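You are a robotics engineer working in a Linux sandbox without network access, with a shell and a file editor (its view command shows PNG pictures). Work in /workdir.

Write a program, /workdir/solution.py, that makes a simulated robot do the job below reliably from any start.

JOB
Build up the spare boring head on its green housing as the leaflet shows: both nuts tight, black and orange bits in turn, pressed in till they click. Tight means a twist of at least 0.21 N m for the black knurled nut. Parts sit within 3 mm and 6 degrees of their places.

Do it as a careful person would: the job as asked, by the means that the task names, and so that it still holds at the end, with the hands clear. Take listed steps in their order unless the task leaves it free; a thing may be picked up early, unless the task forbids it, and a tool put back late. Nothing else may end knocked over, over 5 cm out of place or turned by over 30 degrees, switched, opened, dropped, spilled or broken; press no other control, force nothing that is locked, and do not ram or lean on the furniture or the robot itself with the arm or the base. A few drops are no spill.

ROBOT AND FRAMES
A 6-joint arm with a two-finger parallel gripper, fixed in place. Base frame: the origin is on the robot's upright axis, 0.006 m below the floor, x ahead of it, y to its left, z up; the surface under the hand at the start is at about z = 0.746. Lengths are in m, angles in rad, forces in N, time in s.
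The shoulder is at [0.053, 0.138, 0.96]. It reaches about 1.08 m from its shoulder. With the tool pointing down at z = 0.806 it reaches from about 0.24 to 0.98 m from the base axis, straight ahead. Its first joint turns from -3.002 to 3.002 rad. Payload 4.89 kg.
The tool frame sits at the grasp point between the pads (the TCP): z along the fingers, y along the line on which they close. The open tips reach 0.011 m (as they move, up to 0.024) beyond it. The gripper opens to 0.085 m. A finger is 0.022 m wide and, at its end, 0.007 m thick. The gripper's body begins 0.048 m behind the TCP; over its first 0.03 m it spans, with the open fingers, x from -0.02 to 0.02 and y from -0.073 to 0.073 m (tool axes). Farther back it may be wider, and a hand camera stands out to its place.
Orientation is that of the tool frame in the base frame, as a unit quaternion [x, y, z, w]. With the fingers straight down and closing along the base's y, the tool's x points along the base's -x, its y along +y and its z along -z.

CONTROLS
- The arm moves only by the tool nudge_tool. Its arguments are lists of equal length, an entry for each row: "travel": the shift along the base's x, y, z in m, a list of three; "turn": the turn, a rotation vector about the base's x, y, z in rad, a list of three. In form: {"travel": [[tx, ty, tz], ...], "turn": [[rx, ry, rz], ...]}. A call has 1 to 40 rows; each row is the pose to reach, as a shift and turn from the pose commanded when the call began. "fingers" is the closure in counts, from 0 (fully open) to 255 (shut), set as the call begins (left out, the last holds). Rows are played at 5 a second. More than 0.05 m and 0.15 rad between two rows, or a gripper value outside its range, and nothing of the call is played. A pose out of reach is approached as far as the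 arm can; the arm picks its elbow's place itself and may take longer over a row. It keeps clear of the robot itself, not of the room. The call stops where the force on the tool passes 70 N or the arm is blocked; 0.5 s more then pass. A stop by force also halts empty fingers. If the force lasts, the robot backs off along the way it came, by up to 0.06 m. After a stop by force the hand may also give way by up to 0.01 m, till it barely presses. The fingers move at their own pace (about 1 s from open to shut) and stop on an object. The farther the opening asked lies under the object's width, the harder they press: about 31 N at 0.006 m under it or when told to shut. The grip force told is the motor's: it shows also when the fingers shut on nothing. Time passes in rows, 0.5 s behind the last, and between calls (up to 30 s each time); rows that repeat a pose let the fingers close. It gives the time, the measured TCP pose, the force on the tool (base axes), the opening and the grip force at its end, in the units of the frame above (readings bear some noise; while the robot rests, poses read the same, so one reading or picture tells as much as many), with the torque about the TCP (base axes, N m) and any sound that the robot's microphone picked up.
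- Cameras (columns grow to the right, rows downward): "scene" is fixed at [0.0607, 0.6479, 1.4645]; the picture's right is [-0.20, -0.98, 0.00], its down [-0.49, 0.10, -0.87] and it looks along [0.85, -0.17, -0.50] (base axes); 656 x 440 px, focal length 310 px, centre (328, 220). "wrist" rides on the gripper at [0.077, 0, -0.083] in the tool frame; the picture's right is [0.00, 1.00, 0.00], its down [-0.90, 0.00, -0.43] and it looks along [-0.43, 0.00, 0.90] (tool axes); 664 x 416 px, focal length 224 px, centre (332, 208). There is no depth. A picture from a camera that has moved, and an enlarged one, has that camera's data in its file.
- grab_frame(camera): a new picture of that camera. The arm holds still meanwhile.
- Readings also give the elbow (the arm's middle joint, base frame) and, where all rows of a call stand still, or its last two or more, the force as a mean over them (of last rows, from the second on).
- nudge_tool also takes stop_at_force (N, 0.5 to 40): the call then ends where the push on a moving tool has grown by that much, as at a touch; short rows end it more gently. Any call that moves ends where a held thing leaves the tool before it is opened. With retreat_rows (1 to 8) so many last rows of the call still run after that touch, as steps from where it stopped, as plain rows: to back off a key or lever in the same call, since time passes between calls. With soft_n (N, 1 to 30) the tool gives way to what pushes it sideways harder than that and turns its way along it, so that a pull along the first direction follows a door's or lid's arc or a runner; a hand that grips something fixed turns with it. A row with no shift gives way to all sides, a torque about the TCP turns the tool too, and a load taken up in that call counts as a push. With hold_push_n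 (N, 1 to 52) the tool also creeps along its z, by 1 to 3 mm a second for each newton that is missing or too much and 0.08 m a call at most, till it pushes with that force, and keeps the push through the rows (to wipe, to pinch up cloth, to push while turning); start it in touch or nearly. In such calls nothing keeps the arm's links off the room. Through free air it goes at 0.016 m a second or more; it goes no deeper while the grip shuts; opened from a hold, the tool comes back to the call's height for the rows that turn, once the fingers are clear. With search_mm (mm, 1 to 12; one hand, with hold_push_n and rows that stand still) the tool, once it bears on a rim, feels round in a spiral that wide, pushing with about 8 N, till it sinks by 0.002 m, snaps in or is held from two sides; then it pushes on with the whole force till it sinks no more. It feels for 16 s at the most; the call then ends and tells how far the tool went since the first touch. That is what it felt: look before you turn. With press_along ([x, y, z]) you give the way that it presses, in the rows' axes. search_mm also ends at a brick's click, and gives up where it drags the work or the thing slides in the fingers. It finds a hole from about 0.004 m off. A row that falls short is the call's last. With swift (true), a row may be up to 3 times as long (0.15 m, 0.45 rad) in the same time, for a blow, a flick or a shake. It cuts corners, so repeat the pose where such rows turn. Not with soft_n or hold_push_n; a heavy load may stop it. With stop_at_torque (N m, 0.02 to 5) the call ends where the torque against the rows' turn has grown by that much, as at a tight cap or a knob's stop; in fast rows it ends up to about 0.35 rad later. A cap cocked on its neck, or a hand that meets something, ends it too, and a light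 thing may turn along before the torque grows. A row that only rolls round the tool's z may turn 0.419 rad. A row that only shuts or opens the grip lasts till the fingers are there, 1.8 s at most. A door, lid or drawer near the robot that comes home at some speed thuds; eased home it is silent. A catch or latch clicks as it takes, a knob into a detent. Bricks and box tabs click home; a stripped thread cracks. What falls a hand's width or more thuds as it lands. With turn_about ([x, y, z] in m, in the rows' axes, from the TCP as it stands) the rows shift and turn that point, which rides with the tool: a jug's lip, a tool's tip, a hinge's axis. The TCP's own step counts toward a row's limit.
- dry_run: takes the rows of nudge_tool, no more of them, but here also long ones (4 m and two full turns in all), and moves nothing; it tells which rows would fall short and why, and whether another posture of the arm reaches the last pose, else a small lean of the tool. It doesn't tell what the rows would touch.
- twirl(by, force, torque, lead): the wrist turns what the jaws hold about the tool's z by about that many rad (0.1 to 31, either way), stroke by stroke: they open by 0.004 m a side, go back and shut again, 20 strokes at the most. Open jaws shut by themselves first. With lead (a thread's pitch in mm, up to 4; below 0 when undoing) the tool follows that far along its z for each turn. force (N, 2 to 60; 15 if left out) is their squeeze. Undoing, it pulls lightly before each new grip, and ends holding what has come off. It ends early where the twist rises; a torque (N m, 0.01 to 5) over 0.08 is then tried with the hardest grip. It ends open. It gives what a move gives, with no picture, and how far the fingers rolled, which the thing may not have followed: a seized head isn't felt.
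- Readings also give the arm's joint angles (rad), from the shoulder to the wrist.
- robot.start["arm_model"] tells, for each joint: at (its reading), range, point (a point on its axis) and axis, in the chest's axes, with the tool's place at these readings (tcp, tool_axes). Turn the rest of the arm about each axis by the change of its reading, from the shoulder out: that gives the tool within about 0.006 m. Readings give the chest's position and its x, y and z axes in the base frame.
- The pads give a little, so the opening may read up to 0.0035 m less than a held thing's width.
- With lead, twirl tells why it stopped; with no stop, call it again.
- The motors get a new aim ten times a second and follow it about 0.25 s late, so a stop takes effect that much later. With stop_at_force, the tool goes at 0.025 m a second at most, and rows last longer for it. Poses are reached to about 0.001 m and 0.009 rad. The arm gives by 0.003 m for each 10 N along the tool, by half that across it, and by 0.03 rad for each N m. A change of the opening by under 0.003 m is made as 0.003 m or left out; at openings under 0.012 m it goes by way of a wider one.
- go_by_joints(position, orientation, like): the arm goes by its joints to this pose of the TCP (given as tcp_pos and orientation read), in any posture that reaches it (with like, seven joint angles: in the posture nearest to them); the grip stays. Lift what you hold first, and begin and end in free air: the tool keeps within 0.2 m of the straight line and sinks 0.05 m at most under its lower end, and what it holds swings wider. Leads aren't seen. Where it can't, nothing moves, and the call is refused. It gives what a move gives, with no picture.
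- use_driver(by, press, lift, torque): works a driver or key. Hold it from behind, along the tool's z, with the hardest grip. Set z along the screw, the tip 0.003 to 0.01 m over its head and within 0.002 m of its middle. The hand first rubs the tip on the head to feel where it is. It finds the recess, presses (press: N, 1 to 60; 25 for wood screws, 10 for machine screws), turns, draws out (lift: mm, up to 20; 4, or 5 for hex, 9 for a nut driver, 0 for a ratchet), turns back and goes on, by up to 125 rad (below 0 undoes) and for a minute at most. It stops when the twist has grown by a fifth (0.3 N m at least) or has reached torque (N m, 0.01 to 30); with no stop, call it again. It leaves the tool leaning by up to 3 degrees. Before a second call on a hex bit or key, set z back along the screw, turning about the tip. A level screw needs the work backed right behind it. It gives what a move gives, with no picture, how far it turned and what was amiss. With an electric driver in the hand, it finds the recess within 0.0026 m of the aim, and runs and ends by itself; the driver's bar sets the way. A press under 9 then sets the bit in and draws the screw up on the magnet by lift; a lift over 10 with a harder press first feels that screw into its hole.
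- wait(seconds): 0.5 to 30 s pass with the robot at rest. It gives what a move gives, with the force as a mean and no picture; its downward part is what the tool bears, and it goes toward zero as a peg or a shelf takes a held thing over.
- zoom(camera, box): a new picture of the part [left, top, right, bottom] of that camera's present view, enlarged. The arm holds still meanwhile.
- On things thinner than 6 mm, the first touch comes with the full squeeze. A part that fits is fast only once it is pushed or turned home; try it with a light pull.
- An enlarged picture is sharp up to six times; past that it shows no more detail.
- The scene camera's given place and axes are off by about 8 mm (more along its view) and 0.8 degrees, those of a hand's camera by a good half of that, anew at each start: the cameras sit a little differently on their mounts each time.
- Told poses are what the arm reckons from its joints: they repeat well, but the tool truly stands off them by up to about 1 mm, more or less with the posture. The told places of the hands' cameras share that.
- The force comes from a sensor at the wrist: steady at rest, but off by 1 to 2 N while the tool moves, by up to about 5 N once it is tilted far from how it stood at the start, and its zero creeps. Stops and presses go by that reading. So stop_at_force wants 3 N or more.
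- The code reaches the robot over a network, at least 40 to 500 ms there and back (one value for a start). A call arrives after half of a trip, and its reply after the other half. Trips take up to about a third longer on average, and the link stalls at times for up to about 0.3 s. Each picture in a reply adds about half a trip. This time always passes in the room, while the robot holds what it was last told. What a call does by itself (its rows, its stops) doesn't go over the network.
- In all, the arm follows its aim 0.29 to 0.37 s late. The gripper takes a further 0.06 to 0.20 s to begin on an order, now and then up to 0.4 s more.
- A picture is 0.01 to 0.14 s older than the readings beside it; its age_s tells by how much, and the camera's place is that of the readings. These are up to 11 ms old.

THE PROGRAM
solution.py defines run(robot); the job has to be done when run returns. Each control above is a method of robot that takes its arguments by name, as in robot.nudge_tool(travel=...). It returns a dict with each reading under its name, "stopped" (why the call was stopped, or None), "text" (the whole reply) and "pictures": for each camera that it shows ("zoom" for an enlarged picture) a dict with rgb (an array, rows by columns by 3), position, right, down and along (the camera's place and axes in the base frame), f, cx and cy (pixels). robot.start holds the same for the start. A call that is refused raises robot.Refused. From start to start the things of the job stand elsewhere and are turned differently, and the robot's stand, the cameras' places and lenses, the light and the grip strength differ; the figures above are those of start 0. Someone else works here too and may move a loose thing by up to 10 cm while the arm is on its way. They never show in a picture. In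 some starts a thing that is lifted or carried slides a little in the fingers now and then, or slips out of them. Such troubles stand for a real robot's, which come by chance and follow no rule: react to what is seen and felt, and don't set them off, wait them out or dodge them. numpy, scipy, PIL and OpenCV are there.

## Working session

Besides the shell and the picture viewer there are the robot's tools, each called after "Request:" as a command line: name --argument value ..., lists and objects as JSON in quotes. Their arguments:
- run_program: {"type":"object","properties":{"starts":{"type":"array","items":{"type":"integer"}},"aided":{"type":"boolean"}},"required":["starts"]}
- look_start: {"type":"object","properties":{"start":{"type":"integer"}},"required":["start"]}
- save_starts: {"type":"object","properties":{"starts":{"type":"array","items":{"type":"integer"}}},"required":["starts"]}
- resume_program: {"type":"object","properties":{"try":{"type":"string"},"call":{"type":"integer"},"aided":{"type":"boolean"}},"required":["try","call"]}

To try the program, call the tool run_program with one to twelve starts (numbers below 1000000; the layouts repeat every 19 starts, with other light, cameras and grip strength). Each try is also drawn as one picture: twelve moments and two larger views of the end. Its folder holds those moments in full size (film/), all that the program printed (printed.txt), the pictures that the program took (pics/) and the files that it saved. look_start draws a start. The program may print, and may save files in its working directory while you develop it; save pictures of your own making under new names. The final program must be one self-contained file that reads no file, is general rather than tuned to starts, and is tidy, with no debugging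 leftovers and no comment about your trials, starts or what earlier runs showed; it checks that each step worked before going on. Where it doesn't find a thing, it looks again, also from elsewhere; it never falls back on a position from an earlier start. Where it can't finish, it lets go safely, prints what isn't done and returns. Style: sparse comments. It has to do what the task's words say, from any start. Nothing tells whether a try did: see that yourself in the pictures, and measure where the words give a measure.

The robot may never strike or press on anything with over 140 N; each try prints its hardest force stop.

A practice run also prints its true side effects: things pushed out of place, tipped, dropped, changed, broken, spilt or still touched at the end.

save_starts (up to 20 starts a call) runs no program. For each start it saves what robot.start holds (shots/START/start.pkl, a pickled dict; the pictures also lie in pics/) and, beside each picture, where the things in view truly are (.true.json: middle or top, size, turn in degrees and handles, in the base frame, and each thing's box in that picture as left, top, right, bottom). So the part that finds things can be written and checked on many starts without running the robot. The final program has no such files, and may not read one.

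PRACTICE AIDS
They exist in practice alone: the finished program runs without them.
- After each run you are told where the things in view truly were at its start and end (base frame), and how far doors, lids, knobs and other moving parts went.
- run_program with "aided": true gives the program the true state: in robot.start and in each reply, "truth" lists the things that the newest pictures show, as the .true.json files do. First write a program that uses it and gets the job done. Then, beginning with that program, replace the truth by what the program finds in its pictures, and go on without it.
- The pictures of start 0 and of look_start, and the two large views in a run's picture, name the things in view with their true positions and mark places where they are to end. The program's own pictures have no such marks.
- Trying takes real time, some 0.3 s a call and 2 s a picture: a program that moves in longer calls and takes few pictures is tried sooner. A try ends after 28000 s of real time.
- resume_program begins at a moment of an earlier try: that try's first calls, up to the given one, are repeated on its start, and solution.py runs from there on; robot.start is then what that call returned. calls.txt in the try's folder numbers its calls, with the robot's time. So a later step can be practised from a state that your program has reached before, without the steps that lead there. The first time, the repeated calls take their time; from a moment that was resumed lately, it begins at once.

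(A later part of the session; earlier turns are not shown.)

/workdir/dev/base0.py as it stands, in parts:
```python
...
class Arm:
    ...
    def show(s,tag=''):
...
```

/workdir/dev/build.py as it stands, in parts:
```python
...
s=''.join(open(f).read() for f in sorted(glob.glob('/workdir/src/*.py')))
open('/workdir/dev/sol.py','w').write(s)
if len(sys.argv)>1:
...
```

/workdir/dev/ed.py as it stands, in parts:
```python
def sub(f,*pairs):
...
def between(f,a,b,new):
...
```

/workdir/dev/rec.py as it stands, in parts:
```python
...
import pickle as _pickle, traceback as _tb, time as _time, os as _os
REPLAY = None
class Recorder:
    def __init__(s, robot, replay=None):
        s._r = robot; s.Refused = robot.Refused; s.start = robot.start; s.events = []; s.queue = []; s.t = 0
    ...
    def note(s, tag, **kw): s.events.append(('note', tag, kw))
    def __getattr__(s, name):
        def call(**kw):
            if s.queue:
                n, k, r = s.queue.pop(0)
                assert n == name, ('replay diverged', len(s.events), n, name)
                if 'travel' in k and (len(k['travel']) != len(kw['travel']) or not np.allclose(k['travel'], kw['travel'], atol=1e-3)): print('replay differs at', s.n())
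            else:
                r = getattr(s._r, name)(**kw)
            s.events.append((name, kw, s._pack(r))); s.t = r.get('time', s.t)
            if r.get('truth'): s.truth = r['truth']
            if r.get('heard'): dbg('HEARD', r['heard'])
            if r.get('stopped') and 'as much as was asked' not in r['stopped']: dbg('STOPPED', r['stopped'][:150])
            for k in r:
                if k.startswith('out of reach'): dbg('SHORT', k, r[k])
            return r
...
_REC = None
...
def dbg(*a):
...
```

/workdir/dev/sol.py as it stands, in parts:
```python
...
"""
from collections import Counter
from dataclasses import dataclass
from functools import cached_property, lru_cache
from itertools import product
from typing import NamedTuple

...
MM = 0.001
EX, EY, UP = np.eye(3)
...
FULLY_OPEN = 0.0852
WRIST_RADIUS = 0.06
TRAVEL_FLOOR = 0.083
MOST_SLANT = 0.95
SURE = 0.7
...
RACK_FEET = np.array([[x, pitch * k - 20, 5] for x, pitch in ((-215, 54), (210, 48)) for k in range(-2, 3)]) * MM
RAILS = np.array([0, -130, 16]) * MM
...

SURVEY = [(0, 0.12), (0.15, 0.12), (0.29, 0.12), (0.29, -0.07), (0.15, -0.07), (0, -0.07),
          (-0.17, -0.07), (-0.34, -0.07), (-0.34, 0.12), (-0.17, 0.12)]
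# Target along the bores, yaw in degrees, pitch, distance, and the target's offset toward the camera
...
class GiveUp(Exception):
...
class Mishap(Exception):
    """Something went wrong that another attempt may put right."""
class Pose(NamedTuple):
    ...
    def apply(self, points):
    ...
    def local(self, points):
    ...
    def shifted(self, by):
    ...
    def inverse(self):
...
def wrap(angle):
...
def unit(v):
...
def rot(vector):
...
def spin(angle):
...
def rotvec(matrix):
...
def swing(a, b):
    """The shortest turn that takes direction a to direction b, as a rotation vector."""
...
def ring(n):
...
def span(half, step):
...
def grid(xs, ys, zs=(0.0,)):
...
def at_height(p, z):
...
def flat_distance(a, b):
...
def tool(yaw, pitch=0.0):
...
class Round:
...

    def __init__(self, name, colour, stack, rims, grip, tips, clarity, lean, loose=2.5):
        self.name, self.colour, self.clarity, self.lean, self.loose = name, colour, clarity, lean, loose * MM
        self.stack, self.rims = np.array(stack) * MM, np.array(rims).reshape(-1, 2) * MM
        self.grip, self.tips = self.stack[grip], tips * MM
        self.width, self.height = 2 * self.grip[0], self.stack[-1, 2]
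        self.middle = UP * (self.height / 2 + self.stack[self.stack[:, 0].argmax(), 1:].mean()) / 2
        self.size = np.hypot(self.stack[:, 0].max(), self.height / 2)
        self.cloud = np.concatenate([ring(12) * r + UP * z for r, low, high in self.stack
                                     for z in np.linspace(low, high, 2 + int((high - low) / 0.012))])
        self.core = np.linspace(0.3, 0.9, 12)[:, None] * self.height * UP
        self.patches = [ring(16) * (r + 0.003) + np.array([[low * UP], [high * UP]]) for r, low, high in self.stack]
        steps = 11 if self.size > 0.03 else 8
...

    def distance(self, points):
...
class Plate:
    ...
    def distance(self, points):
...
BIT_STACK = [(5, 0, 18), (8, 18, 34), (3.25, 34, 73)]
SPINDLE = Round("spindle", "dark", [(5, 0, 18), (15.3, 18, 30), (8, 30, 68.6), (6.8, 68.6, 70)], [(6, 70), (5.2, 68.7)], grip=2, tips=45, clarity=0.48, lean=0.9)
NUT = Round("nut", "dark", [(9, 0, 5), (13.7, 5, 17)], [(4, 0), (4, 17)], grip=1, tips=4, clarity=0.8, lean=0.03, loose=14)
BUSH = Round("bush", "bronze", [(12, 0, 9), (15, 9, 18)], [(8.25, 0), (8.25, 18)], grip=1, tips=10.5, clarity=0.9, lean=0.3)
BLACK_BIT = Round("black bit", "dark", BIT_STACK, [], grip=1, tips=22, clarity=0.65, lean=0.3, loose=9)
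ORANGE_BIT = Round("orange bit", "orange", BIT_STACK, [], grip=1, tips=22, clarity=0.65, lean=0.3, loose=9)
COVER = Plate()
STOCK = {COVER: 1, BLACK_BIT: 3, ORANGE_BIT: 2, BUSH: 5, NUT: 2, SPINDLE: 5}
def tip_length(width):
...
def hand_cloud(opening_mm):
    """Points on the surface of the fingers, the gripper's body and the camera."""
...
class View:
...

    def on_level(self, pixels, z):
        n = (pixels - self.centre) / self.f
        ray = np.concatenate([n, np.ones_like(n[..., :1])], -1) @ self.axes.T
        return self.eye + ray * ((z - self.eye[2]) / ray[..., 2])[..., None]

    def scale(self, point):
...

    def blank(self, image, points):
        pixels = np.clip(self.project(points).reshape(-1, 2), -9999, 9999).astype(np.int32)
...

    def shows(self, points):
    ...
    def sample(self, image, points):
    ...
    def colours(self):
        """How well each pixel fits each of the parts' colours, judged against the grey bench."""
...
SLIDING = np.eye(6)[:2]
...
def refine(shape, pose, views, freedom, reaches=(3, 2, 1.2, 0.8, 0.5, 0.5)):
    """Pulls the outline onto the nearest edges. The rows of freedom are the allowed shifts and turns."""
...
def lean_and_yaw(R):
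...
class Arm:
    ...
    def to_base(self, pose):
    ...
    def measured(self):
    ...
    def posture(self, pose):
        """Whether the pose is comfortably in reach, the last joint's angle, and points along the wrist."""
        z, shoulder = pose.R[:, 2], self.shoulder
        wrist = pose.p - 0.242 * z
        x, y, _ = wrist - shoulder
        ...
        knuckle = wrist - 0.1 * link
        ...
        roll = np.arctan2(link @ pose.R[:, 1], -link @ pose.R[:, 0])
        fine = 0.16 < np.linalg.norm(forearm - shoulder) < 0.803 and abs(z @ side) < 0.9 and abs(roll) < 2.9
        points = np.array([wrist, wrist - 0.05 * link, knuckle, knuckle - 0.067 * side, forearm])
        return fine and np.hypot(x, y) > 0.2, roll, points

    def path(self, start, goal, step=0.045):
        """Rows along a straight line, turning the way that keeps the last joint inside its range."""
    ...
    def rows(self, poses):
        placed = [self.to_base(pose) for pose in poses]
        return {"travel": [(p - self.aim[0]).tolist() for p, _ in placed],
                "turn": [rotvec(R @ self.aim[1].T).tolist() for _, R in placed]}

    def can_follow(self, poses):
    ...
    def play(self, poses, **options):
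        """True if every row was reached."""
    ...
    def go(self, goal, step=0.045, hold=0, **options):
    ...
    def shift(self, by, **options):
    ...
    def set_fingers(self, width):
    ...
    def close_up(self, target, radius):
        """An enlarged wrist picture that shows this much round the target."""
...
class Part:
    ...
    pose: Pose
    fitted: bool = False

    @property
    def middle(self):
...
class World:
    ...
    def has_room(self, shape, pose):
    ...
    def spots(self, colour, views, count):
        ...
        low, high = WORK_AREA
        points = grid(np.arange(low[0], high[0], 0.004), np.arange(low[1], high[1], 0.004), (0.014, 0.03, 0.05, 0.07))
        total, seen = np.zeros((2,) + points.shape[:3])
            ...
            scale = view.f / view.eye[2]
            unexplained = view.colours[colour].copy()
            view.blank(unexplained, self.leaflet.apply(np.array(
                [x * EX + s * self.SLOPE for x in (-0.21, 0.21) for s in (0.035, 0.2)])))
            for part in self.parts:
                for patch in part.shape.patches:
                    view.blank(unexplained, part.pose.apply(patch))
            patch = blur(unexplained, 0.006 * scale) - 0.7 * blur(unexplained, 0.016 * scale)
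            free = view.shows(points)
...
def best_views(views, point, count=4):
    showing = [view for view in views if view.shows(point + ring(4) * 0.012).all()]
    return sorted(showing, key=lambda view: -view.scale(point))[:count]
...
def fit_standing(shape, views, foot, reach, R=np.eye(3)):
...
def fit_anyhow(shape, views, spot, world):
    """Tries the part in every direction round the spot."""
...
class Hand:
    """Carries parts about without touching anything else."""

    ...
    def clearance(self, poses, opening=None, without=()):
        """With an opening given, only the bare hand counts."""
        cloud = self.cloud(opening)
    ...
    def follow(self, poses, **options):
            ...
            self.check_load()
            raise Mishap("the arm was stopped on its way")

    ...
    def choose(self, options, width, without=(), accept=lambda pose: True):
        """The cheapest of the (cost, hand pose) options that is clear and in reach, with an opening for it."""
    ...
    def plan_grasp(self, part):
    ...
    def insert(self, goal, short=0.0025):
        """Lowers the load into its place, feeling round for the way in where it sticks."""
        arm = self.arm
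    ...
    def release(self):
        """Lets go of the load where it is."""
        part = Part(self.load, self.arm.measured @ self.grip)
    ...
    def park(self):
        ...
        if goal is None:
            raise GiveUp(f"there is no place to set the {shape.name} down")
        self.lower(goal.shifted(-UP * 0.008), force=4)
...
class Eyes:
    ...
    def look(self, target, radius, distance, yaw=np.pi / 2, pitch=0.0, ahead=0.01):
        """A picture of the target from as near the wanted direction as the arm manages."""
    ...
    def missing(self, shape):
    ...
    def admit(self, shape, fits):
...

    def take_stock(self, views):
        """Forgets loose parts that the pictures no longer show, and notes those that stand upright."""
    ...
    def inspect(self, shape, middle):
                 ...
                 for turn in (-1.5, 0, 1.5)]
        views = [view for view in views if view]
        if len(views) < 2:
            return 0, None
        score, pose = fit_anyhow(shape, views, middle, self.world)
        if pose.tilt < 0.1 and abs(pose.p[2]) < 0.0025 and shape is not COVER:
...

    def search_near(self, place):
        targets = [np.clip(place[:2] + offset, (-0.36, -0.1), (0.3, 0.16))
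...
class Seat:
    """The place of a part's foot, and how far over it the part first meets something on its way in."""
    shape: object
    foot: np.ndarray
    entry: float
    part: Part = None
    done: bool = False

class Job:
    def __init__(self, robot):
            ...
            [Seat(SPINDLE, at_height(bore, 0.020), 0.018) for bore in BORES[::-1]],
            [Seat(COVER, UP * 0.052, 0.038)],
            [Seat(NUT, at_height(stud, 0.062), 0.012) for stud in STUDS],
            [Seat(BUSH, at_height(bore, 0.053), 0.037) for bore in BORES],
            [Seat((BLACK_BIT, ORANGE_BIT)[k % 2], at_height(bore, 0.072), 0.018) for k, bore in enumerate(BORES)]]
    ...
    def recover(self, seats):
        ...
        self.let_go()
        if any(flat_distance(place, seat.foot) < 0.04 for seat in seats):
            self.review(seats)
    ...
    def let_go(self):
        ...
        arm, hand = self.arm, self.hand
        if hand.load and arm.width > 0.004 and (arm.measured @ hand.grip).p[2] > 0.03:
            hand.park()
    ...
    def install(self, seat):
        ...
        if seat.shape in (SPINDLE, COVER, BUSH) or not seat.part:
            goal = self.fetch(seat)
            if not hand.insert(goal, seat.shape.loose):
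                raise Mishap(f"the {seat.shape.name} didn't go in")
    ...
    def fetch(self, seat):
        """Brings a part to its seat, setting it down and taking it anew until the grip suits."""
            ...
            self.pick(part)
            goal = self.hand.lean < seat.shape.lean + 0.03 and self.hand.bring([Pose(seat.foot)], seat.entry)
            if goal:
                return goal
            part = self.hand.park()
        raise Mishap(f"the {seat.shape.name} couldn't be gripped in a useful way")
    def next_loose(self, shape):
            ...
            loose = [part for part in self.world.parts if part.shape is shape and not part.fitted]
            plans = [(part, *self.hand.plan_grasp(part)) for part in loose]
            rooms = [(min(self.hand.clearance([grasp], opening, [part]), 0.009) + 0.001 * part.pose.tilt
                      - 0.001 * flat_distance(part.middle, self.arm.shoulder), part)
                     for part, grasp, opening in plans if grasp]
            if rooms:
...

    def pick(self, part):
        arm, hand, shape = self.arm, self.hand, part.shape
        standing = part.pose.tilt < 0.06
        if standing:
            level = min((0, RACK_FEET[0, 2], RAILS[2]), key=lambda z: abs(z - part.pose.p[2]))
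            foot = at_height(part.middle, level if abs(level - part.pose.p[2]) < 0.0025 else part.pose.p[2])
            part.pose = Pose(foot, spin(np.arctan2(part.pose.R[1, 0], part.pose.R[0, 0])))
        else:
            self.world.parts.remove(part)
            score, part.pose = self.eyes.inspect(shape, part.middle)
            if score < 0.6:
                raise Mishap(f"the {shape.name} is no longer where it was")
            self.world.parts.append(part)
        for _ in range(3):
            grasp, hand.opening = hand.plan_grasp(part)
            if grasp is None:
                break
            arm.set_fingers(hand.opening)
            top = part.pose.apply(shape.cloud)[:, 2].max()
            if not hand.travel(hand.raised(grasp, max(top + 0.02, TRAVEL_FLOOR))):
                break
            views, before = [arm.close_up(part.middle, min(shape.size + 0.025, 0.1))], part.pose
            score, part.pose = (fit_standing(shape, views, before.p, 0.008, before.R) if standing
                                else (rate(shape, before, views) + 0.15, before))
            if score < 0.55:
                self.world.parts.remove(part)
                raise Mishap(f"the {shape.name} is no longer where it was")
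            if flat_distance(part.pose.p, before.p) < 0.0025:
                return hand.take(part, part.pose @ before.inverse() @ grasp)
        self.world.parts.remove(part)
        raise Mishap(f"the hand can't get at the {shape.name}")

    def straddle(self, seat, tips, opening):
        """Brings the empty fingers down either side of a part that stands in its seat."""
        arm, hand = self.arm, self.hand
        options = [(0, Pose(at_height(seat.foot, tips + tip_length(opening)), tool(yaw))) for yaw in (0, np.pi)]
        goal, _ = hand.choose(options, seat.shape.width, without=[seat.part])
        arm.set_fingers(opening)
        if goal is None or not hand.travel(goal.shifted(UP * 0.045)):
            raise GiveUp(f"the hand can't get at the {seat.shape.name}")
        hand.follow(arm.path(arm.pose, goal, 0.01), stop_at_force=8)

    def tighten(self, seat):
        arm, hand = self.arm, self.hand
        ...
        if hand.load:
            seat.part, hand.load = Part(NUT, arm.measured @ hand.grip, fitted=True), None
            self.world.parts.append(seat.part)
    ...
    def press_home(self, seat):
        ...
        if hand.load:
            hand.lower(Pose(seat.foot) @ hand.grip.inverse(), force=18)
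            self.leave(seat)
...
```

```bash
cd /workdir && python3 - <<'E'
import sys; sys.path.insert(0,'dev')
from ed import *
sub('src/10_head.py',
("from collections import Counter\n","from collections import Counter\nfrom copy import copy\n"),
("from itertools import product\n","from heapq import heappop, heappush\nfrom itertools import islice, product\n"),
("WRIST_RADIUS = 0.06\n","WRIST_LENGTH = 0.242\nWRIST_RADIUS = 0.06\n# How far the upper arm may lean back at each pan before it meets the robot's own stand\nLEAN_BACK = (0.45, 0.55, 0.7, 0.85, 1.2, 1.65, 2.0), (0.8, 0.4, 0.28, 0.25, 0.24, 0.12, 0)\n"),
("MOST_SLANT = 0.95","MOST_SLANT = 1.06"),
("""(0.29, -0.07), (0.15, -0.07), (0, -0.07),
          (-0.17, -0.07), (-0.34, -0.07),""","""(0.29, -0.1), (0.15, -0.08), (0, -0.1),
          (-0.17, -0.08), (-0.34, -0.1),"""))
sub('src/25_shapes.py',
("clarity, lean, loose=2.5):","clarity, lean, loose=2.5, rest=np.pi / 2):"),
("        self.grip, self.tips = self.stack[grip], tips * MM\n","        self.grip, self.tips = self.stack[grip], tips * MM\n        self.rests = np.array([0, rest, np.pi])\n"),
("clarity=0.48, lean=0.9)","clarity=0.48, lean=0.95, rest=1.75)"),
("grip=1, tips=10.5, clarity=0.9, lean=0.3)","grip=1, tips=7, clarity=0.9, lean=0.03, loose=5)"),
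('"dark", BIT_STACK, [], grip=1, tips=22','"dark", BIT_STACK, [], grip=1, tips=21'),
('"orange", BIT_STACK, [], grip=1, tips=22','"orange", BIT_STACK, [], grip=1, tips=21'))
sub('src/30_view.py',
("""    def on_level(self, pixels, z):
        n = (pixels - self.centre) / self.f
        ray = np.concatenate([n, np.ones_like(n[..., :1])], -1) @ self.axes.T
        return self.eye + ray * ((z - self.eye[2]) / ray[..., 2])[..., None]
""","""    def rays(self, pixels):
        n = (pixels - self.centre) / self.f
        return unit(np.concatenate([n, np.ones_like(n[..., :1])], -1)) @ self.axes.T

    def on_level(self, pixels, z):
        rays = self.rays(pixels)
        return self.eye + rays * ((z - self.eye[2]) / rays[..., 2])[..., None]
"""),
("""    def blank(self, image, points):""","""    def without(self, parts):
        \"\"\"The same view with these parts masked, so that their edges aren't taken for another's.\"\"\"
        view = copy(self)
        view.free = self.free.copy()
        for part in parts:
            for patch in part.shape.patches:
                self.blank(view.free, part.pose.apply(patch))
        return view

    def blank(self, image, points):"""))
sub('src/40_arm.py',
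("wrist = pose.p - 0.242 * z","wrist = pose.p - WRIST_LENGTH * z"),
("""        fine = 0.16 < np.linalg.norm(forearm - shoulder) < 0.803 and abs(z @ side) < 0.9 and abs(roll) < 2.9
        points = np.array([wrist, wrist - 0.05 * link, knuckle, knuckle - 0.067 * side, forearm])
        return fine and np.hypot(x, y) > 0.2, roll, points
""","""        reach = np.linalg.norm(forearm - shoulder)
        back = np.arccos(min((reach ** 2 + 0.027) / (0.85 * reach), 1)) - np.arccos((forearm - shoulder)[2] / reach)
        fine = (0.19 < reach < 0.803 and np.hypot(x, y) > 0.25 and abs(z @ side) < 0.9 and abs(roll) < 2.9
                and back < np.interp(wrap(pan + self.frame[3]), *LEAN_BACK))
        return fine, roll, np.array([wrist, wrist - 0.05 * link, knuckle, knuckle - 0.067 * side, forearm])
"""),
("""        placed = [self.to_base(pose) for pose in poses]
        return {"travel": [(p - self.aim[0]).tolist() for p, _ in placed],
                "turn": [rotvec(R @ self.aim[1].T).tolist() for _, R in placed]}
""","""        travels, turns, turn = [], [], np.zeros(3)
        for p, R in map(self.to_base, poses):
            short = rotvec(R @ self.aim[1].T)
            turn = min((short, short - 2 * np.pi * unit(short)), key=lambda way: np.linalg.norm(way - turn))
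            travels.append((p - self.aim[0]).tolist())
            turns.append(turn.tolist())
        return {"travel": travels, "turn": turns}
"""))
sub('src/45_world.py',
("    fitted: bool = False\n","    fitted: bool = False\n    guessed: bool = False\n"),
("(0.014, 0.03, 0.05, 0.07))","(0.014, 0.03, 0.05, 0.07, 0.095))"),
("""            unexplained = view.colours[colour].copy()
""","""            unexplained = view.colours[colour] * view.without(self.parts).free
"""),
("""            for part in self.parts:
                for patch in part.shape.patches:
                    view.blank(unexplained, part.pose.apply(patch))
""",""))
E
cat > src/50_hand.py <<'E'


def crowding(clearance):
    return np.inf if clearance < 0.001 else 1.5 * max(1 - clearance / 0.009, 0) ** 2


def next_rest(shape, lean):
    """The best way in which a part held at this lean can be set down: 0 upright, 1 lying, 2 upside down."""
    return np.argmax(abs(lean - shape.rests) < MOST_SLANT + 0.05)


@lru_cache(maxsize=None)
def round_holds(shape):
    """Ways to hold a turned part across its gripped cylinder, in the part's frame, and the pads' lines of contact."""
    line = np.arange(*shape.grip[1:], MM)[:, None] * UP
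    tip = tip_length(shape.width)
    shut_hand = hand_cloud(round(shape.width / MM) + 3)
    holds = []
    for lean in span(np.pi, np.pi / 24)[1:]:
        corner = 0.011 * (abs(np.cos(lean)) + abs(np.sin(lean)))
        usual = np.interp(abs(lean), (1.0, 2.1), (shape.tips + corner, shape.grip[2] - 0.002 - corner))
        R, rest = tool(0, lean), next_rest(shape, abs(lean) + 0.05)
        effort = 0.7 * rest + 0.25 * (abs(lean) > shape.lean) + 0.5 * (abs(lean) - shape.rests[rest]) ** 2
        for deeper, outward in product((0, 0.003, 0.006, -0.004, -0.008), np.arange(0, 0.01, 0.0015)):
            hand = Pose(UP * (usual - deeper) + EX * np.sign(lean) * outward + R[:, 2] * (0.011 - tip), R)
            x, _, z = hand.local(line).T
            contact = hand.local(line)[(abs(x) < 0.011) & (z < tip) & (z > tip - 0.037)]
            if len(contact) >= 5 and shape.distance(hand.apply(shut_hand)).min() > 0.001:
                cost = effort + 15 * abs(deeper) + 5 * outward + 2 / min(len(contact), 16)
                holds += [(cost, rest, spin(yaw) @ hand.p, spin(yaw) @ R, np.linspace(contact[0], contact[-1], 5))
                          for yaw in span(np.pi, np.pi / 18)[1:]]
    return [np.array(column) for column in zip(*holds)]


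def round_grasps(shape, pose, worst_rest=2):
    """Hand poses that take a turned part as it lies, cheapest first: (cost, pose)."""
    axis, tip = pose.R[:, 2], tip_length(shape.width)
    part = Pose(pose.p, spin(np.arctan2(axis[1], axis[0])) @ rot(EY * pose.tilt))
    costs, rests, ps, Rs, contacts = round_holds(shape)
    ps, Rs = part.apply(ps), part.R @ Rs
    gx, gy, gz = -Rs[:, 2].T
    slant = np.arccos(np.clip(gz, -1, 1))
    x, _, z = contacts.T
    depth = np.minimum((tip - z) / np.maximum(gz, 1e-6), (0.011 - x * np.sign(gx)) / (abs(gx) + 1e-6)).max(0)
    costs = costs + 0.5 * slant ** 2 + 2 * gy ** 2 + 1.5 * np.clip(1 - depth / 0.01, 0, 1) ** 2
    lowest = ps[:, 2] - tip * gz - 0.011 * abs(gx) - (shape.width / 2 + 0.01) * abs(gy)
    usable = np.flatnonzero((slant < MOST_SLANT) & (lowest > 0.0005) & (rests <= worst_rest))
    return ((costs[k], Pose(ps[k], Rs[k])) for k in usable[np.argsort(costs[usable])])


def cover_grasps(pose):
    return sorted(((15 * abs(along) + 50 * tips, pose @ Pose(EX * along + UP * (tips + tip_length(COVER.width)), tool(yaw)))
                   for along, tips, yaw in product(span(0.04, 0.01), (0.0025, 0.0045), (0, np.pi))), key=first)


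class Load:
    """A held part, and how its edges looked from the wrist when it was gripped."""

    def __init__(self, arm, part):
        self.arm, self.shape = arm, part.shape
        grip = arm.measured.inverse() @ part.pose
        R = rot(EY * np.arctan2(grip.R[0, 2], grip.R[2, 2]))
        held = UP * self.shape.grip[1:].mean()
        self.grip = Pose(grip.apply(held) * (1, 0, 1) - R @ held, R)
        self.target = self.grip.apply(self.shape.middle)
        self.first_down = -arm.measured.R[2]

        view, pose = self.view(), self.pose
        edges = view.edges(1.4)
        rows, columns = np.nonzero((np.linalg.norm(edges, axis=2) * view.free > 0.6)[::2, ::2])
        rays = view.rays(2.0 * np.c_[columns, rows]) @ pose.R
        points = pose.local(view.eye) + 0 * rays
        for _ in range(25):
            gaps = self.shape.distance(points) - 0.0007
            points += rays * gaps[:, None]
        hits = np.flatnonzero(gaps < 0.0002)
        hits = hits[::1 + len(hits) // 1000]
        self.marks, self.edges = points[hits], edges[2 * rows[hits], 2 * columns[hits]]

    @property
    def pose(self):
        return self.arm.measured @ self.grip

    @property
    def lean(self):
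        return np.pi - self.grip.tilt

    def view(self):
        return self.arm.close_up(self.arm.measured.apply(self.target), min(self.shape.size + 0.014, 0.075))

    def check(self):
        self.arm.play([self.arm.pose] * 2)
        if not -0.0045 < self.arm.width - self.shape.width < 0.0025:
            raise Mishap(f"the {self.shape.name} isn't properly in the fingers")

    def likeness(self):
        """How well the marks match a new picture if the part has sunk and swung between the pads: (score, grip)."""
        view, hand = self.view(), self.arm.measured
        pads = UP * (tip_length(self.shape.width) - 0.008)
        sinks = np.concatenate([(span(0.012, 0.0003) + 0.009)[:, None] * down for down in (self.first_down, -hand.R[2])])

        def best(grip, shifts):
            points = hand.apply(grip.apply(self.marks) + shifts[:, None])
            scores = (view.sample(view.edges(1.4), points) * self.edges).sum((1, 2)) / ((self.edges ** 2).sum() + 1)
            return scores.max(), grip.shifted(shifts[scores.argmax()])

        moved = []
        for step in range(-15, 16):
            R = rot(EY * step * 0.0007 / self.shape.size)
            score, grip = best(Pose(pads - R @ pads, R) @ self.grip, sinks)
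            moved.append((score - 0.008 * abs(step), grip))
        return best(self.grip, span(0.0006, 0.0003)[:, None] * UP), max(moved, key=first)

    def has_slid(self):
        self.check()
        (still, _), (moved, grip) = self.likeness()
        slid = moved > max(still + 0.06, 0.2)
        if slid:
            self.grip = grip
        return slid


class Hand:
    """Carries parts about without touching anything else."""

    def __init__(self, arm, world):
        self.arm, self.world = arm, world
        self.load = self.opening = None

    def cloud(self, opening=None):
        points = hand_cloud(round((opening or self.arm.width) / MM))
        if self.load and not opening:
            return np.concatenate([points, self.load.grip.apply(self.load.shape.cloud)])
        return points

    def clearance(self, poses, opening=None, without=()):
        """With an opening given, only the bare hand counts."""
        cloud = self.cloud(opening)
        points = np.array([pose.apply(cloud) for pose in poses])
        wrist = np.array([self.arm.posture(pose)[2] for pose in poses])
        return min(self.world.distance(points, without).min(), 6 * (points[..., 2].min() - 0.001),
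                   min(self.world.distance(wrist, limit=0.1).min(), wrist[..., 2].min()) - WRIST_RADIUS)

    def raised(self, pose, floor):
        return pose.shifted(UP * max(floor - pose.apply(self.cloud())[:, 2].min(), 0))

    def route(self, goal, detour):
        """The legs of the lowest clear way up, across and down to the goal, or None."""
        arm = self.arm
        for floor in (TRAVEL_FLOOR, 0.092, 0.108, 0.13, 0.165, 0.21, 0.28):
            stops = [arm.pose, self.raised(arm.pose, floor), self.raised(goal, floor), goal]
            across = arm.path(*stops[1:3], step=0.015)
            if detour:
                halfway = across[len(across) // 2]
                stops.insert(2, halfway.shifted(detour * unit(at_height(halfway.p - arm.shoulder, 0))))
                across = arm.path(*stops[1:3], step=0.015) + arm.path(*stops[2:4], step=0.015)
            if all(self.clearance(across[k:k + 4]) > (0.015 if self.load else 0.008) for k in range(0, len(across), 4)):
                return [arm.path(a, b, 0.03 if self.load else 0.045) for a, b in zip(stops, stops[1:])
                        if not (np.allclose(a.p, b.p) and np.allclose(a.R, b.R))]
        return None

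    def travel(self, goal, onward=None):
        """Goes to the goal; False, with no move, if there is no clear way there and on to the onward pose."""
        for detour in (0, -0.12, 0.12):
            legs = self.route(goal, detour)
            if legs is not None and self.arm.can_follow(sum(legs, []) + [onward or goal]):
                for leg in legs:
                    self.follow(leg)
                return True
        return False

    def follow(self, poses, **options):
        if not self.arm.play(poses, **options):
            if self.load:
                self.load.check()
            raise Mishap("the arm was stopped on its way")

    def rise(self, floor=TRAVEL_FLOOR):
        self.arm.go(self.raised(self.arm.pose, floor), step=0.03)

    def settle(self, goal, point):
        """Comes down to the goal, taking out the sideways error at a point that rides with the tool.

        The shoulder moves in coarse steps, so the wrist makes the corrections.
        """
        aim = goal
        for k in range(4):
            self.follow(self.arm.path(self.arm.pose, aim.shifted(UP * 0.0015 * (3 - k)), 0.01))
            error = at_height(goal.apply(point) - self.arm.measured.apply(point), 0) / (k + 1)
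            lever = aim.R @ (point + WRIST_LENGTH * UP)
            R = rot(swing(unit(lever), unit(lever + error))) @ aim.R
            aim = Pose(aim.apply(point) + error - R @ point, R)

    def ranked(self, options, width, without=()):
        """Of the sorted (cost, hand pose) options, distinct ones that are clear and in reach: (pose, opening)."""
        arm, waiting, given = self.arm, [], []
        roll_now = arm.posture(arm.pose)[1]

        def due(limit):
            while waiting and waiting[0][0] <= limit:
                _, _, pose, opening = heappop(waiting)
                if not any(np.allclose(pose.p, p, atol=0.02) and np.allclose(pose.R, R, atol=0.2) for p, R in given):
                    given.append(pose)
                    yield pose, opening

        for k, (cost, pose) in enumerate(islice(options, 6000)):
            yield from due(cost + 0.0001 * k)
            fine, roll, _ = arm.posture(pose)
            if not (fine and arm.posture(pose.shifted(UP * 0.085))[0]):
                continue
            cost += 0.01 * abs(roll - roll_now) + 0.03 * max(abs(roll) - 1.7, 0)
            extra, opening = min((extra + crowding(self.clearance([pose], width + spare, without)), width + spare)
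                                 for extra, spare in ((0, 0.012), (0.15, 0.006)))
            way_in = [pose.shifted(UP * z) for z in (0.008, 0.016, 0.028, 0.045)]
            if extra < np.inf and self.clearance(way_in, opening) > 0.001:
                heappush(waiting, (cost + extra, k, pose, opening))
        yield from due(np.inf)

    def grasps(self, part):
        options = cover_grasps(part.pose) if part.shape is COVER else round_grasps(part.shape, part.pose)
        return self.ranked(options, part.shape.width, without=[part])

    def puts(self, places):
        """Hand poses that put the load at one of the places, turned any way about the upright."""
        yaws = (0, np.pi) if self.load.shape is COVER else span(np.pi, np.pi / 12)[1:]
        options = [(0.03 * k, Pose(place.p, spin(yaw) @ place.R) @ self.load.grip.inverse())
                   for k, place in enumerate(places) for yaw in yaws]
        return self.ranked(options, self.load.shape.width)

    def take(self, part, grasp):
        arm = self.arm
        self.settle(Pose(at_height(grasp.p, arm.pose.p[2] - 0.008), grasp.R), np.zeros(3))
        self.world.parts.remove(part)
        self.follow(arm.path(arm.pose, arm.pose.shifted(UP * (grasp.p - arm.measured.p)), 0.01), stop_at_force=8)
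        arm.set_fingers(0)
        self.load = Load(arm, part)
        self.load.check()

    def bring(self, places, entry, accept=lambda pose: True):
        """Carries the load to just over where it first meets one of the places; False if there is no way."""
        for _ in range(4):
            puts = (put for put in self.puts(places) if accept(put[0] @ self.load.grip))
            for goal, self.opening in islice(puts, 20):
                if self.travel(goal.shifted(UP * (entry + 0.02)), goal):
                    break
            else:
                return False
            if not self.load.has_slid():
                self.settle(goal.shifted(UP * (entry + 0.006)), self.load.grip.p)
                return True
        return False

    def lower(self, level, force=6):
        """Goes straight down till the load bears; gives its height over the level."""
        self.arm.shift(UP * (level - 0.001 - force / 2000 - self.load.pose.p[2]), step=0.004, stop_at_force=force)
        self.load.check()
        return self.load.pose.p[2] - level

    def insert(self, level, short=0.0025):
        """Lowers the load into its place, feeling round for the way in where it sticks."""
        arm = self.arm
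        for width in (0, 2, 5):
            if width:
                arm.play([arm.pose] * 2, hold_push_n=8, search_mm=width, press_along=[0, 0, -1])
                arm.shift(UP * 0.001)
            if self.lower(level) > short:
                self.load.has_slid()
            if self.load.pose.p[2] - level < short:
                return True
        return False

    def release(self):
        """Lets go of the load where it is."""
        part = Part(self.load.shape, self.load.pose, guessed=True)
        self.arm.set_fingers(self.opening)
        self.load = None
        self.world.parts.append(part)
        return part

    def free_spots(self):
        spots = grid(np.arange(-0.4, 0.31, 0.035), np.arange(-0.15, 0.17, 0.035)).reshape(-1, 3)
        room = self.world.distance(spots + UP * 0.008, limit=0.1)
        cost = (-8 * room + 0.5 * flat_distance(spots, self.arm.pose.p)
                + 5 * np.clip(abs(flat_distance(spots, self.arm.shoulder) - 0.62) - 0.16, 0, None))
        return spots[room > 0.03][np.argsort(cost[room > 0.03])[:25]]

    def free_holes(self):
        feet = [foot for foot in RACK_FEET if self.world.distance(foot + UP * 0.04) > 0.0165
                and self.arm.posture(Pose(foot + UP * 0.16, tool(np.pi / 2)))[0]]
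        return sorted(feet, key=lambda foot: flat_distance(foot, self.arm.pose.p))

    def lay_down(self, rest, improving):
        """Sets the load on the bench; if improving, only where the next grasp can bring it nearer to upright."""
        shape = self.load.shape
        R = min((rot(EY * shape.rests[rest]) @ spin(turn) for turn in (0, np.pi)),
                key=lambda R: (R @ self.load.grip.R.T)[2, 2])
        level = -(shape.cloud @ R[2]).min()

        def can_be_improved(pose):
            grasps = islice(round_grasps(shape, pose.shifted(-UP * 0.005), rest - 1), 4)
            return any(self.arm.posture(grasp)[0] and self.arm.posture(grasp.shifted(UP * 0.1))[0]
                       and self.clearance([grasp.shifted(UP * 0.003)], shape.width + 0.012) > 0.012 for _, grasp in grasps)

        places = [Pose(at_height(spot, level + 0.005), R) for spot in self.free_spots()]
        if not self.bring(places, 0, lambda pose: self.world.distance(pose.apply(shape.cloud)).min() > 0.012
                          and (not improving or can_be_improved(pose))):
            return False
        self.lower(level - 0.003, force=4)
        return True

    def park(self):
        """Sets the load down so that it can be taken better: as near to upright as the hand can slant."""
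        shape = self.load.shape
        if shape is COVER:
            down = self.bring([Pose(RAILS)], 0.004) and self.lower(RAILS[2]) < 0.02
        else:
            rest = next_rest(shape, self.load.lean)
            if shape in (NUT, BUSH):
                down = rest == 0 and self.lay_down(0, False)
            else:
                down = rest == 0 and self.bring(list(map(Pose, self.free_holes())), 0.018) and self.insert(RACK_FEET[0, 2], 0.008)
            down = down or self.lay_down(max(rest, 1), True) or self.lay_down(max(rest, 1), False)
        if not down:
            raise GiveUp(f"there is no place to set the {shape.name} down")
        part = self.release()
        self.rise()
        return part
E
python3 - <<'E'
import sys; sys.path.insert(0,'/workdir/dev')
from ed import *
between('src/60_eyes.py','    def take_stock(self, views):','    def search_near(self, place):','''    def unexplained(self, views):
        return [view.without(self.world.parts) for view in views]

    def take_stock(self, views):
        """Forgets loose parts that the pictures no longer show, and notes those that stand upright."""
        world = self.world
        for part in [part for part in world.parts if not part.fitted]:
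            near = best_views(views, part.middle)
            if len(near) > 1 and rate(part.shape, refine(part.shape, part.pose, near, SLIDING, (1, 1)), near) < 0.55:
                world.parts.remove(part)
        for shape in filter(self.missing, STOCK):
            feet = [RAILS] if shape is COVER else [] if shape in (NUT, BUSH) else list(RACK_FEET)
            reaches = [0.002] * len(feet)
            if shape in (SPINDLE, NUT, BUSH):
                feet += [at_height(spot, 0) for spot in world.spots(shape.colour, views, 35)]
            masked = self.unexplained(views)
            sights = [best_views(masked, foot + shape.middle) for foot in feet]
            self.admit(shape, [fit_standing(shape, near, foot, reach)
                               for foot, near, reach in zip(feet, sights, reaches + [0.012] * 35) if len(near) > 1])

    def inspect(self, shape, middle):
        """Fits a part that may lie in any way, from close pictures round it; gives a score and its pose."""
        outward = np.arctan2(*(middle - self.arm.shoulder)[1::-1])
        views = [self.look(middle, shape.size * 0.7 + 0.035, 0.1 + shape.size / 2, outward + turn, -0.1)
                 for turn in (-1.5, 0, 1.5)]
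        views = self.unexplained([view for view in views if view])
        if len(views) < 2:
            return 0, None
        score, pose = fit_anyhow(shape, views, middle, self.world)
        if pose.tilt < 0.1 and abs(pose.p[2]) < 0.0025 and shape is not COVER:
            return fit_standing(shape, views, at_height(pose.p, 0), 0.002)
        return score, pose

    def hunt(self, shape, views):
        """Looks for parts that have fallen over or lie on something."""
        masked = self.unexplained(views)
        sights = [(spot, best_views(masked, spot, 3)) for spot in self.world.spots(shape.colour, views, 10)]
        fits = [fit_anyhow(shape, near, spot, self.world) for spot, near in sights if len(near) > 1]
        for score, pose in sorted(fits, key=first, reverse=True)[:3]:
            if score > 0.45 and self.missing(shape) and self.world.has_room(shape, pose):
                self.admit(shape, [self.inspect(shape, pose.apply(shape.middle))])

    def search(self, views):
        self.take_stock(views)
        for shape in filter(self.missing, STOCK):
            self.hunt(shape, views)

''')
sub('src/60_eyes.py',("""            views = [view for view in views if view]
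            for seat in group:""","""            views = [view for view in views if view]
            if not views:
                raise GiveUp("the housing can't be seen")
            for seat in group:"""))
sub('src/45_world.py',("view.shows(point + ring(4) * 0.012).all()]","view.shows(point + ring(8) * 0.01).mean() > 0.6]"))
sub('src/70_job.py',
("(arm.measured @ hand.grip).p[2] > 0.03","hand.load.pose.p[2] > 0.03"),
("flat_distance(place, seat.foot) < 0.04","flat_distance(place, seat.foot) < 0.08"),
("""            goal = self.fetch(seat)
            if not hand.insert(goal, seat.shape.loose):""","""            self.fetch(seat)
            if not hand.insert(seat.foot[2], seat.shape.loose):"""),
("""            goal = self.hand.lean < seat.shape.lean + 0.03 and self.hand.bring([Pose(seat.foot)], seat.entry)
            if goal:
                return goal
""","""            place = Pose(seat.foot + UP * seat.short)
            if self.hand.load.lean < seat.shape.lean + 0.03 and self.hand.bring([place], seat.entry - seat.short):
                return
"""),
('''    """The place of a part's foot, and how far over it the part first meets something on its way in."""''',
'''    """The place of a part's foot, how far over it the part first meets something, and where the fingers stop."""'''),
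("    entry: float\n","    entry: float\n    short: float = 0.0\n"),
("at_height(bore, 0.053), 0.037)","at_height(bore, 0.053), 0.037, 0.007)"),
("at_height(stud, 0.062), 0.012)","at_height(stud, 0.062), 0.012, 0.007)"),
("Seat(COVER, UP * 0.052, 0.038)","Seat(COVER, UP * 0.052, 0.038, 0.002)"),
("""            plans = [(part, *self.hand.plan_grasp(part)) for part in loose]
""","""            plans = [(part, *plan) for part in loose for plan in islice(self.hand.grasps(part), 1)]
"""),
("for part, grasp, opening in plans if grasp]","for part, grasp, opening in plans]"),
("""        goal, _ = hand.choose(options, seat.shape.width, without=[seat.part])
        arm.set_fingers(opening)
        if goal is None or not hand.travel(goal.shifted(UP * 0.045)):
            raise GiveUp(f"the hand can't get at the {seat.shape.name}")
        hand.follow(arm.path(arm.pose, goal, 0.01), stop_at_force=8)
""","""        arm.set_fingers(opening)
        for goal, _ in hand.ranked(options, seat.shape.width, without=[seat.part]):
            if hand.travel(goal.shifted(UP * 0.045)):
                return hand.follow(arm.path(arm.pose, goal, 0.01), stop_at_force=8)
        raise GiveUp(f"the hand can't get at the {seat.shape.name}")
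"""),
("Part(NUT, arm.measured @ hand.grip, fitted=True)","Part(NUT, hand.load.pose, fitted=True)"),
("hand.lower(Pose(seat.foot) @ hand.grip.inverse(), force=18)","hand.lower(seat.foot[2], force=18)"))
between('src/70_job.py','    def pick(self, part):','    def straddle(','''    def pick(self, part):
        arm, hand, shape = self.arm, self.hand, part.shape
        standing = part.pose.tilt < 0.003 / shape.size
        if standing:
            level = min((0, RACK_FEET[0, 2], RAILS[2]), key=lambda z: abs(z - part.pose.p[2]))
            foot = at_height(part.middle, level if abs(level - part.pose.p[2]) < 0.0025 else part.pose.p[2])
            part.pose = Pose(foot, spin(np.arctan2(part.pose.R[1, 0], part.pose.R[0, 0])))
        elif part.guessed:
            self.world.parts.remove(part)
            score, part.pose = self.eyes.inspect(shape, part.middle)
            if score < SURE:
                raise Mishap(f"the {shape.name} is no longer where it was")
            self.world.parts.append(part)
        for _ in range(3):
            grasp, before = self.approach(part), part.pose
            views = [arm.close_up(part.middle, min(shape.size + 0.025, 0.1))]
            score, part.pose = (fit_standing(shape, views, before.p, 0.008, before.R) if standing
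                                else (rate(shape, refine(shape, before, views, SLIDING, (1, 1)), views), before))
            if score < 0.6:
                break
            if flat_distance(part.pose.p, before.p) < 0.0025:
                return hand.take(part, part.pose @ before.inverse() @ grasp)
        self.world.parts.remove(part)
        raise Mishap(f"the {shape.name} is no longer where it was")

    def approach(self, part):
        """Brings the open fingers over the part; gives the grasp that lies below them."""
        floor = max(part.pose.apply(part.shape.cloud)[:, 2].max() + 0.02, TRAVEL_FLOOR)
        for grasp, self.hand.opening in islice(self.hand.grasps(part), 20):
            self.arm.set_fingers(self.hand.opening)
            if self.hand.travel(self.hand.raised(grasp, floor), grasp):
                return grasp
        self.world.parts.remove(part)
        raise Mishap(f"the hand can't get at the {part.shape.name}")

''')
E
cat > dev/trace.py <<'E'
def _trace(cls, name, show=None, pre=None):
    f = getattr(cls, name)
    def g(self, *a, **k):
        if pre: dbg('>', name, *pre(self, *a, **k))
        r = f(self, *a, **k)
        if show: dbg(name, *show(self, r, *a, **k))
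        return r
    setattr(cls, name, g)
def _hp(p):
    if p is None: return 'None'
    l, y = lean_and_yaw(p.R)
    return '(%s yaw %.0f slant %.0f)' % (np.round(p.p * 1000, 1), np.degrees(y), np.degrees(np.linalg.norm(l)))
def _stock(e):
    _REC.note('world', parts=[(p.shape.name, tuple(p.pose), p.fitted) for p in e.world.parts], leaflet=tuple(e.world.leaflet))
    return [{s.name: e.missing(s) for s in STOCK if e.missing(s)}]
def _cal(s, r): _REC.note('cal', frame=s.arm.frame, mount=s.arm.mount); return s.arm.frame, s.arm.mount * 1000
_trace(Eyes, 'calibrate', _cal)
_trace(Eyes, 'take_stock', lambda s, r, v: ['missing'] + _stock(s))
_trace(Eyes, 'inspect', lambda s, r, sh, m: (sh.name, m, *r, *_stock(s)))
_trace(Eyes, 'heights', lambda s, r, seats: [None if p is None else np.round((p.p - q.foot) * 1000, 1) for p, q in zip(r, seats)] + [np.round(_RATES[-len(seats):], 2)])
def _pk(s, p): _stock(s.eyes); return p.shape.name, p.pose
_trace(Job, 'pick', pre=_pk)
def _tk(s, r, p, g):
    _REC.note('take', shape=p.shape.name, pose=tuple(p.pose), grip=tuple(s.load.grip))
    return round(_RATES[-1], 2), np.round(p.pose.p * 1000, 1), _hp(g), 'clear', round(s.clearance([g], s.opening) * 1000, 1), 'w', s.arm.width, 'grip', np.round(s.load.grip.p * 1000, 1), 'lean %.0f' % np.degrees(s.load.lean)
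_trace(Hand, 'take', _tk)
def _sl(s, r):
    (a, _), (b, g) = r
    return ('%.2f %.2f' % (a, b), len(s.marks)) + (('SLID', np.round((g.p - s.grip.p) * 1000, 1), round(np.degrees(rotvec(g.R @ s.grip.R.T)[1]), 1)) if b > max(a + .06, .2) else ())
_trace(Load, 'likeness', _sl)
_trace(Hand, 'settle', lambda s, r, g, pt: (_hp(g), np.round((s.arm.measured.apply(pt) - g.apply(pt)) * 1000, 1)))
_trace(Hand, 'lower', lambda s, r, level, force=6: (force, 'left %.1f' % (r * 1000), np.round(s.load.pose.p * 1000, 1), np.round(s.arm.force, 1)))
_trace(Hand, 'park', lambda s, r: (r.pose,))
_trace(Job, 'bears_twist', lambda s, r: (r, [(e[2]['ft_torque'][2], e[2]['joint angles'][-1]) for e in _REC.events[-4:] if e[0] != 'note']))
_trace(Job, 'recover', pre=lambda s, seats: ('MISHAP', __import__('sys').exc_info()[1], _hp(s.arm.pose), s.arm.width))
_RATES = []
_rate = rate
def rate(*a):
    _RATES.append(float(_rate(*a))); return _RATES[-1]
E
python3 - <<'E'
import sys; sys.path.insert(0,'/workdir/dev')
from ed import *
sub('dev/rec.py',("REPLAY = None\n","REPLAY = None\nBUDGET = 1700\n"),("            else:\n                r = getattr","            else:\n                if s.t > BUDGET: raise RuntimeError('dev budget')\n                r = getattr"))
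E
python3 dev/build.py dev/rec.py dev/trace.py; python3 -m pyflakes dev/sol.py 2>&1 | head; cat dev/t2.py
```

```text
python3.13: No module named pyflakes
from data import *
import time
ims=[];R={}
rng=np.random.default_rng(0)
for d in DIRS[::3]:
    x=D(d)
    for v,t in x.close:
        if t['tilt']>5: continue
        sh=shape_of(t); p=x.loc(t); p[2]={BLACK_BIT:.005,ORANGE_BIT:.005,COVER:.016}.get(sh,0)
        t0=time.time()
        a=refine(sh,Pose(p+[*rng.normal(0,.001,2),0]),[v],SLIDING); dt=time.time()-t0
        sv=[w for w in x.survey if w.shows(p+sh.middle)]
        b=refine(sh,Pose(p),sv,SLIDING)
        c=refine(sh,a,[v],FREE,(.8,.5,.5))
        R.setdefault(sh.name,[]).append([*(a.p-p)[:2]*1000,*(b.p-a.p)[:2]*1000,match(sh,a,[v])[0],tint(sh,a,[v]),match(sh,b,sv)[0],tint(sh,b,sv),len(sv),(c.apply(sh.middle)-a.apply(sh.middle))[2]*1000,np.degrees(c.tilt),dt])
        if d==DIRS[0] and len(R[sh.name])<3: ims.append(draw(v,[(sh,a)])[:,124:540])
    if d==DIRS[0]:
        for v in x.survey[5:7]+x.survey[:1]: ims.append((np.dstack([v.colours[k] for k in('orange','bronze','dark')])*255)[:,124:540])
for k,r in R.items():
    r=np.array(r); print(k,len(r)); print(' mean',r.mean(0).round(2)); print(' min ',r.min(0).round(2)); print(' max ',r.max(0).round(2))
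save(ims,'a.png',4)Traceback (most recent call last):
  File "<stdin>", line 3, in <module>
  File "/workdir/dev/ed.py", line 10, in between
    s=open(f).read(); i=s.index(a); j=s.index(b,i+1) if b else len(s)
      ~~~~^^^
FileNotFoundError: [Errno 2] No such file or directory: '/workdir/src/src/60_eyes.py'
```

```bash
cd /workdir && cat dev/ed.py; grep -c "LEAN_BACK" src/*.py; grep -n BUDGET dev/rec.py
```

```text
def sub(f,*pairs):
    f='/workdir/src/'+f if '/' not in f else f
    s=open(f).read()
    for a,b in pairs:
        assert a in s,(f,a)
        s=s.replace(a,b)
    open(f,'w').write(s)
def between(f,a,b,new):
    f='/workdir/src/'+f
    s=open(f).read(); i=s.index(a); j=s.index(b,i+1) if b else len(s)
    open(f,'w').write(s[:i]+new+s[j:])
src/10_head.py:1
src/20_geom.py:0
src/25_shapes.py:0
src/30_view.py:0
src/35_fit.py:0
src/40_arm.py:1
src/45_world.py:0
src/50_hand.py:0
src/60_eyes.py:0
src/70_job.py:0
4:BUDGET = 1700
23:                if s.t > BUDGET: raise RuntimeError('dev budget')
```

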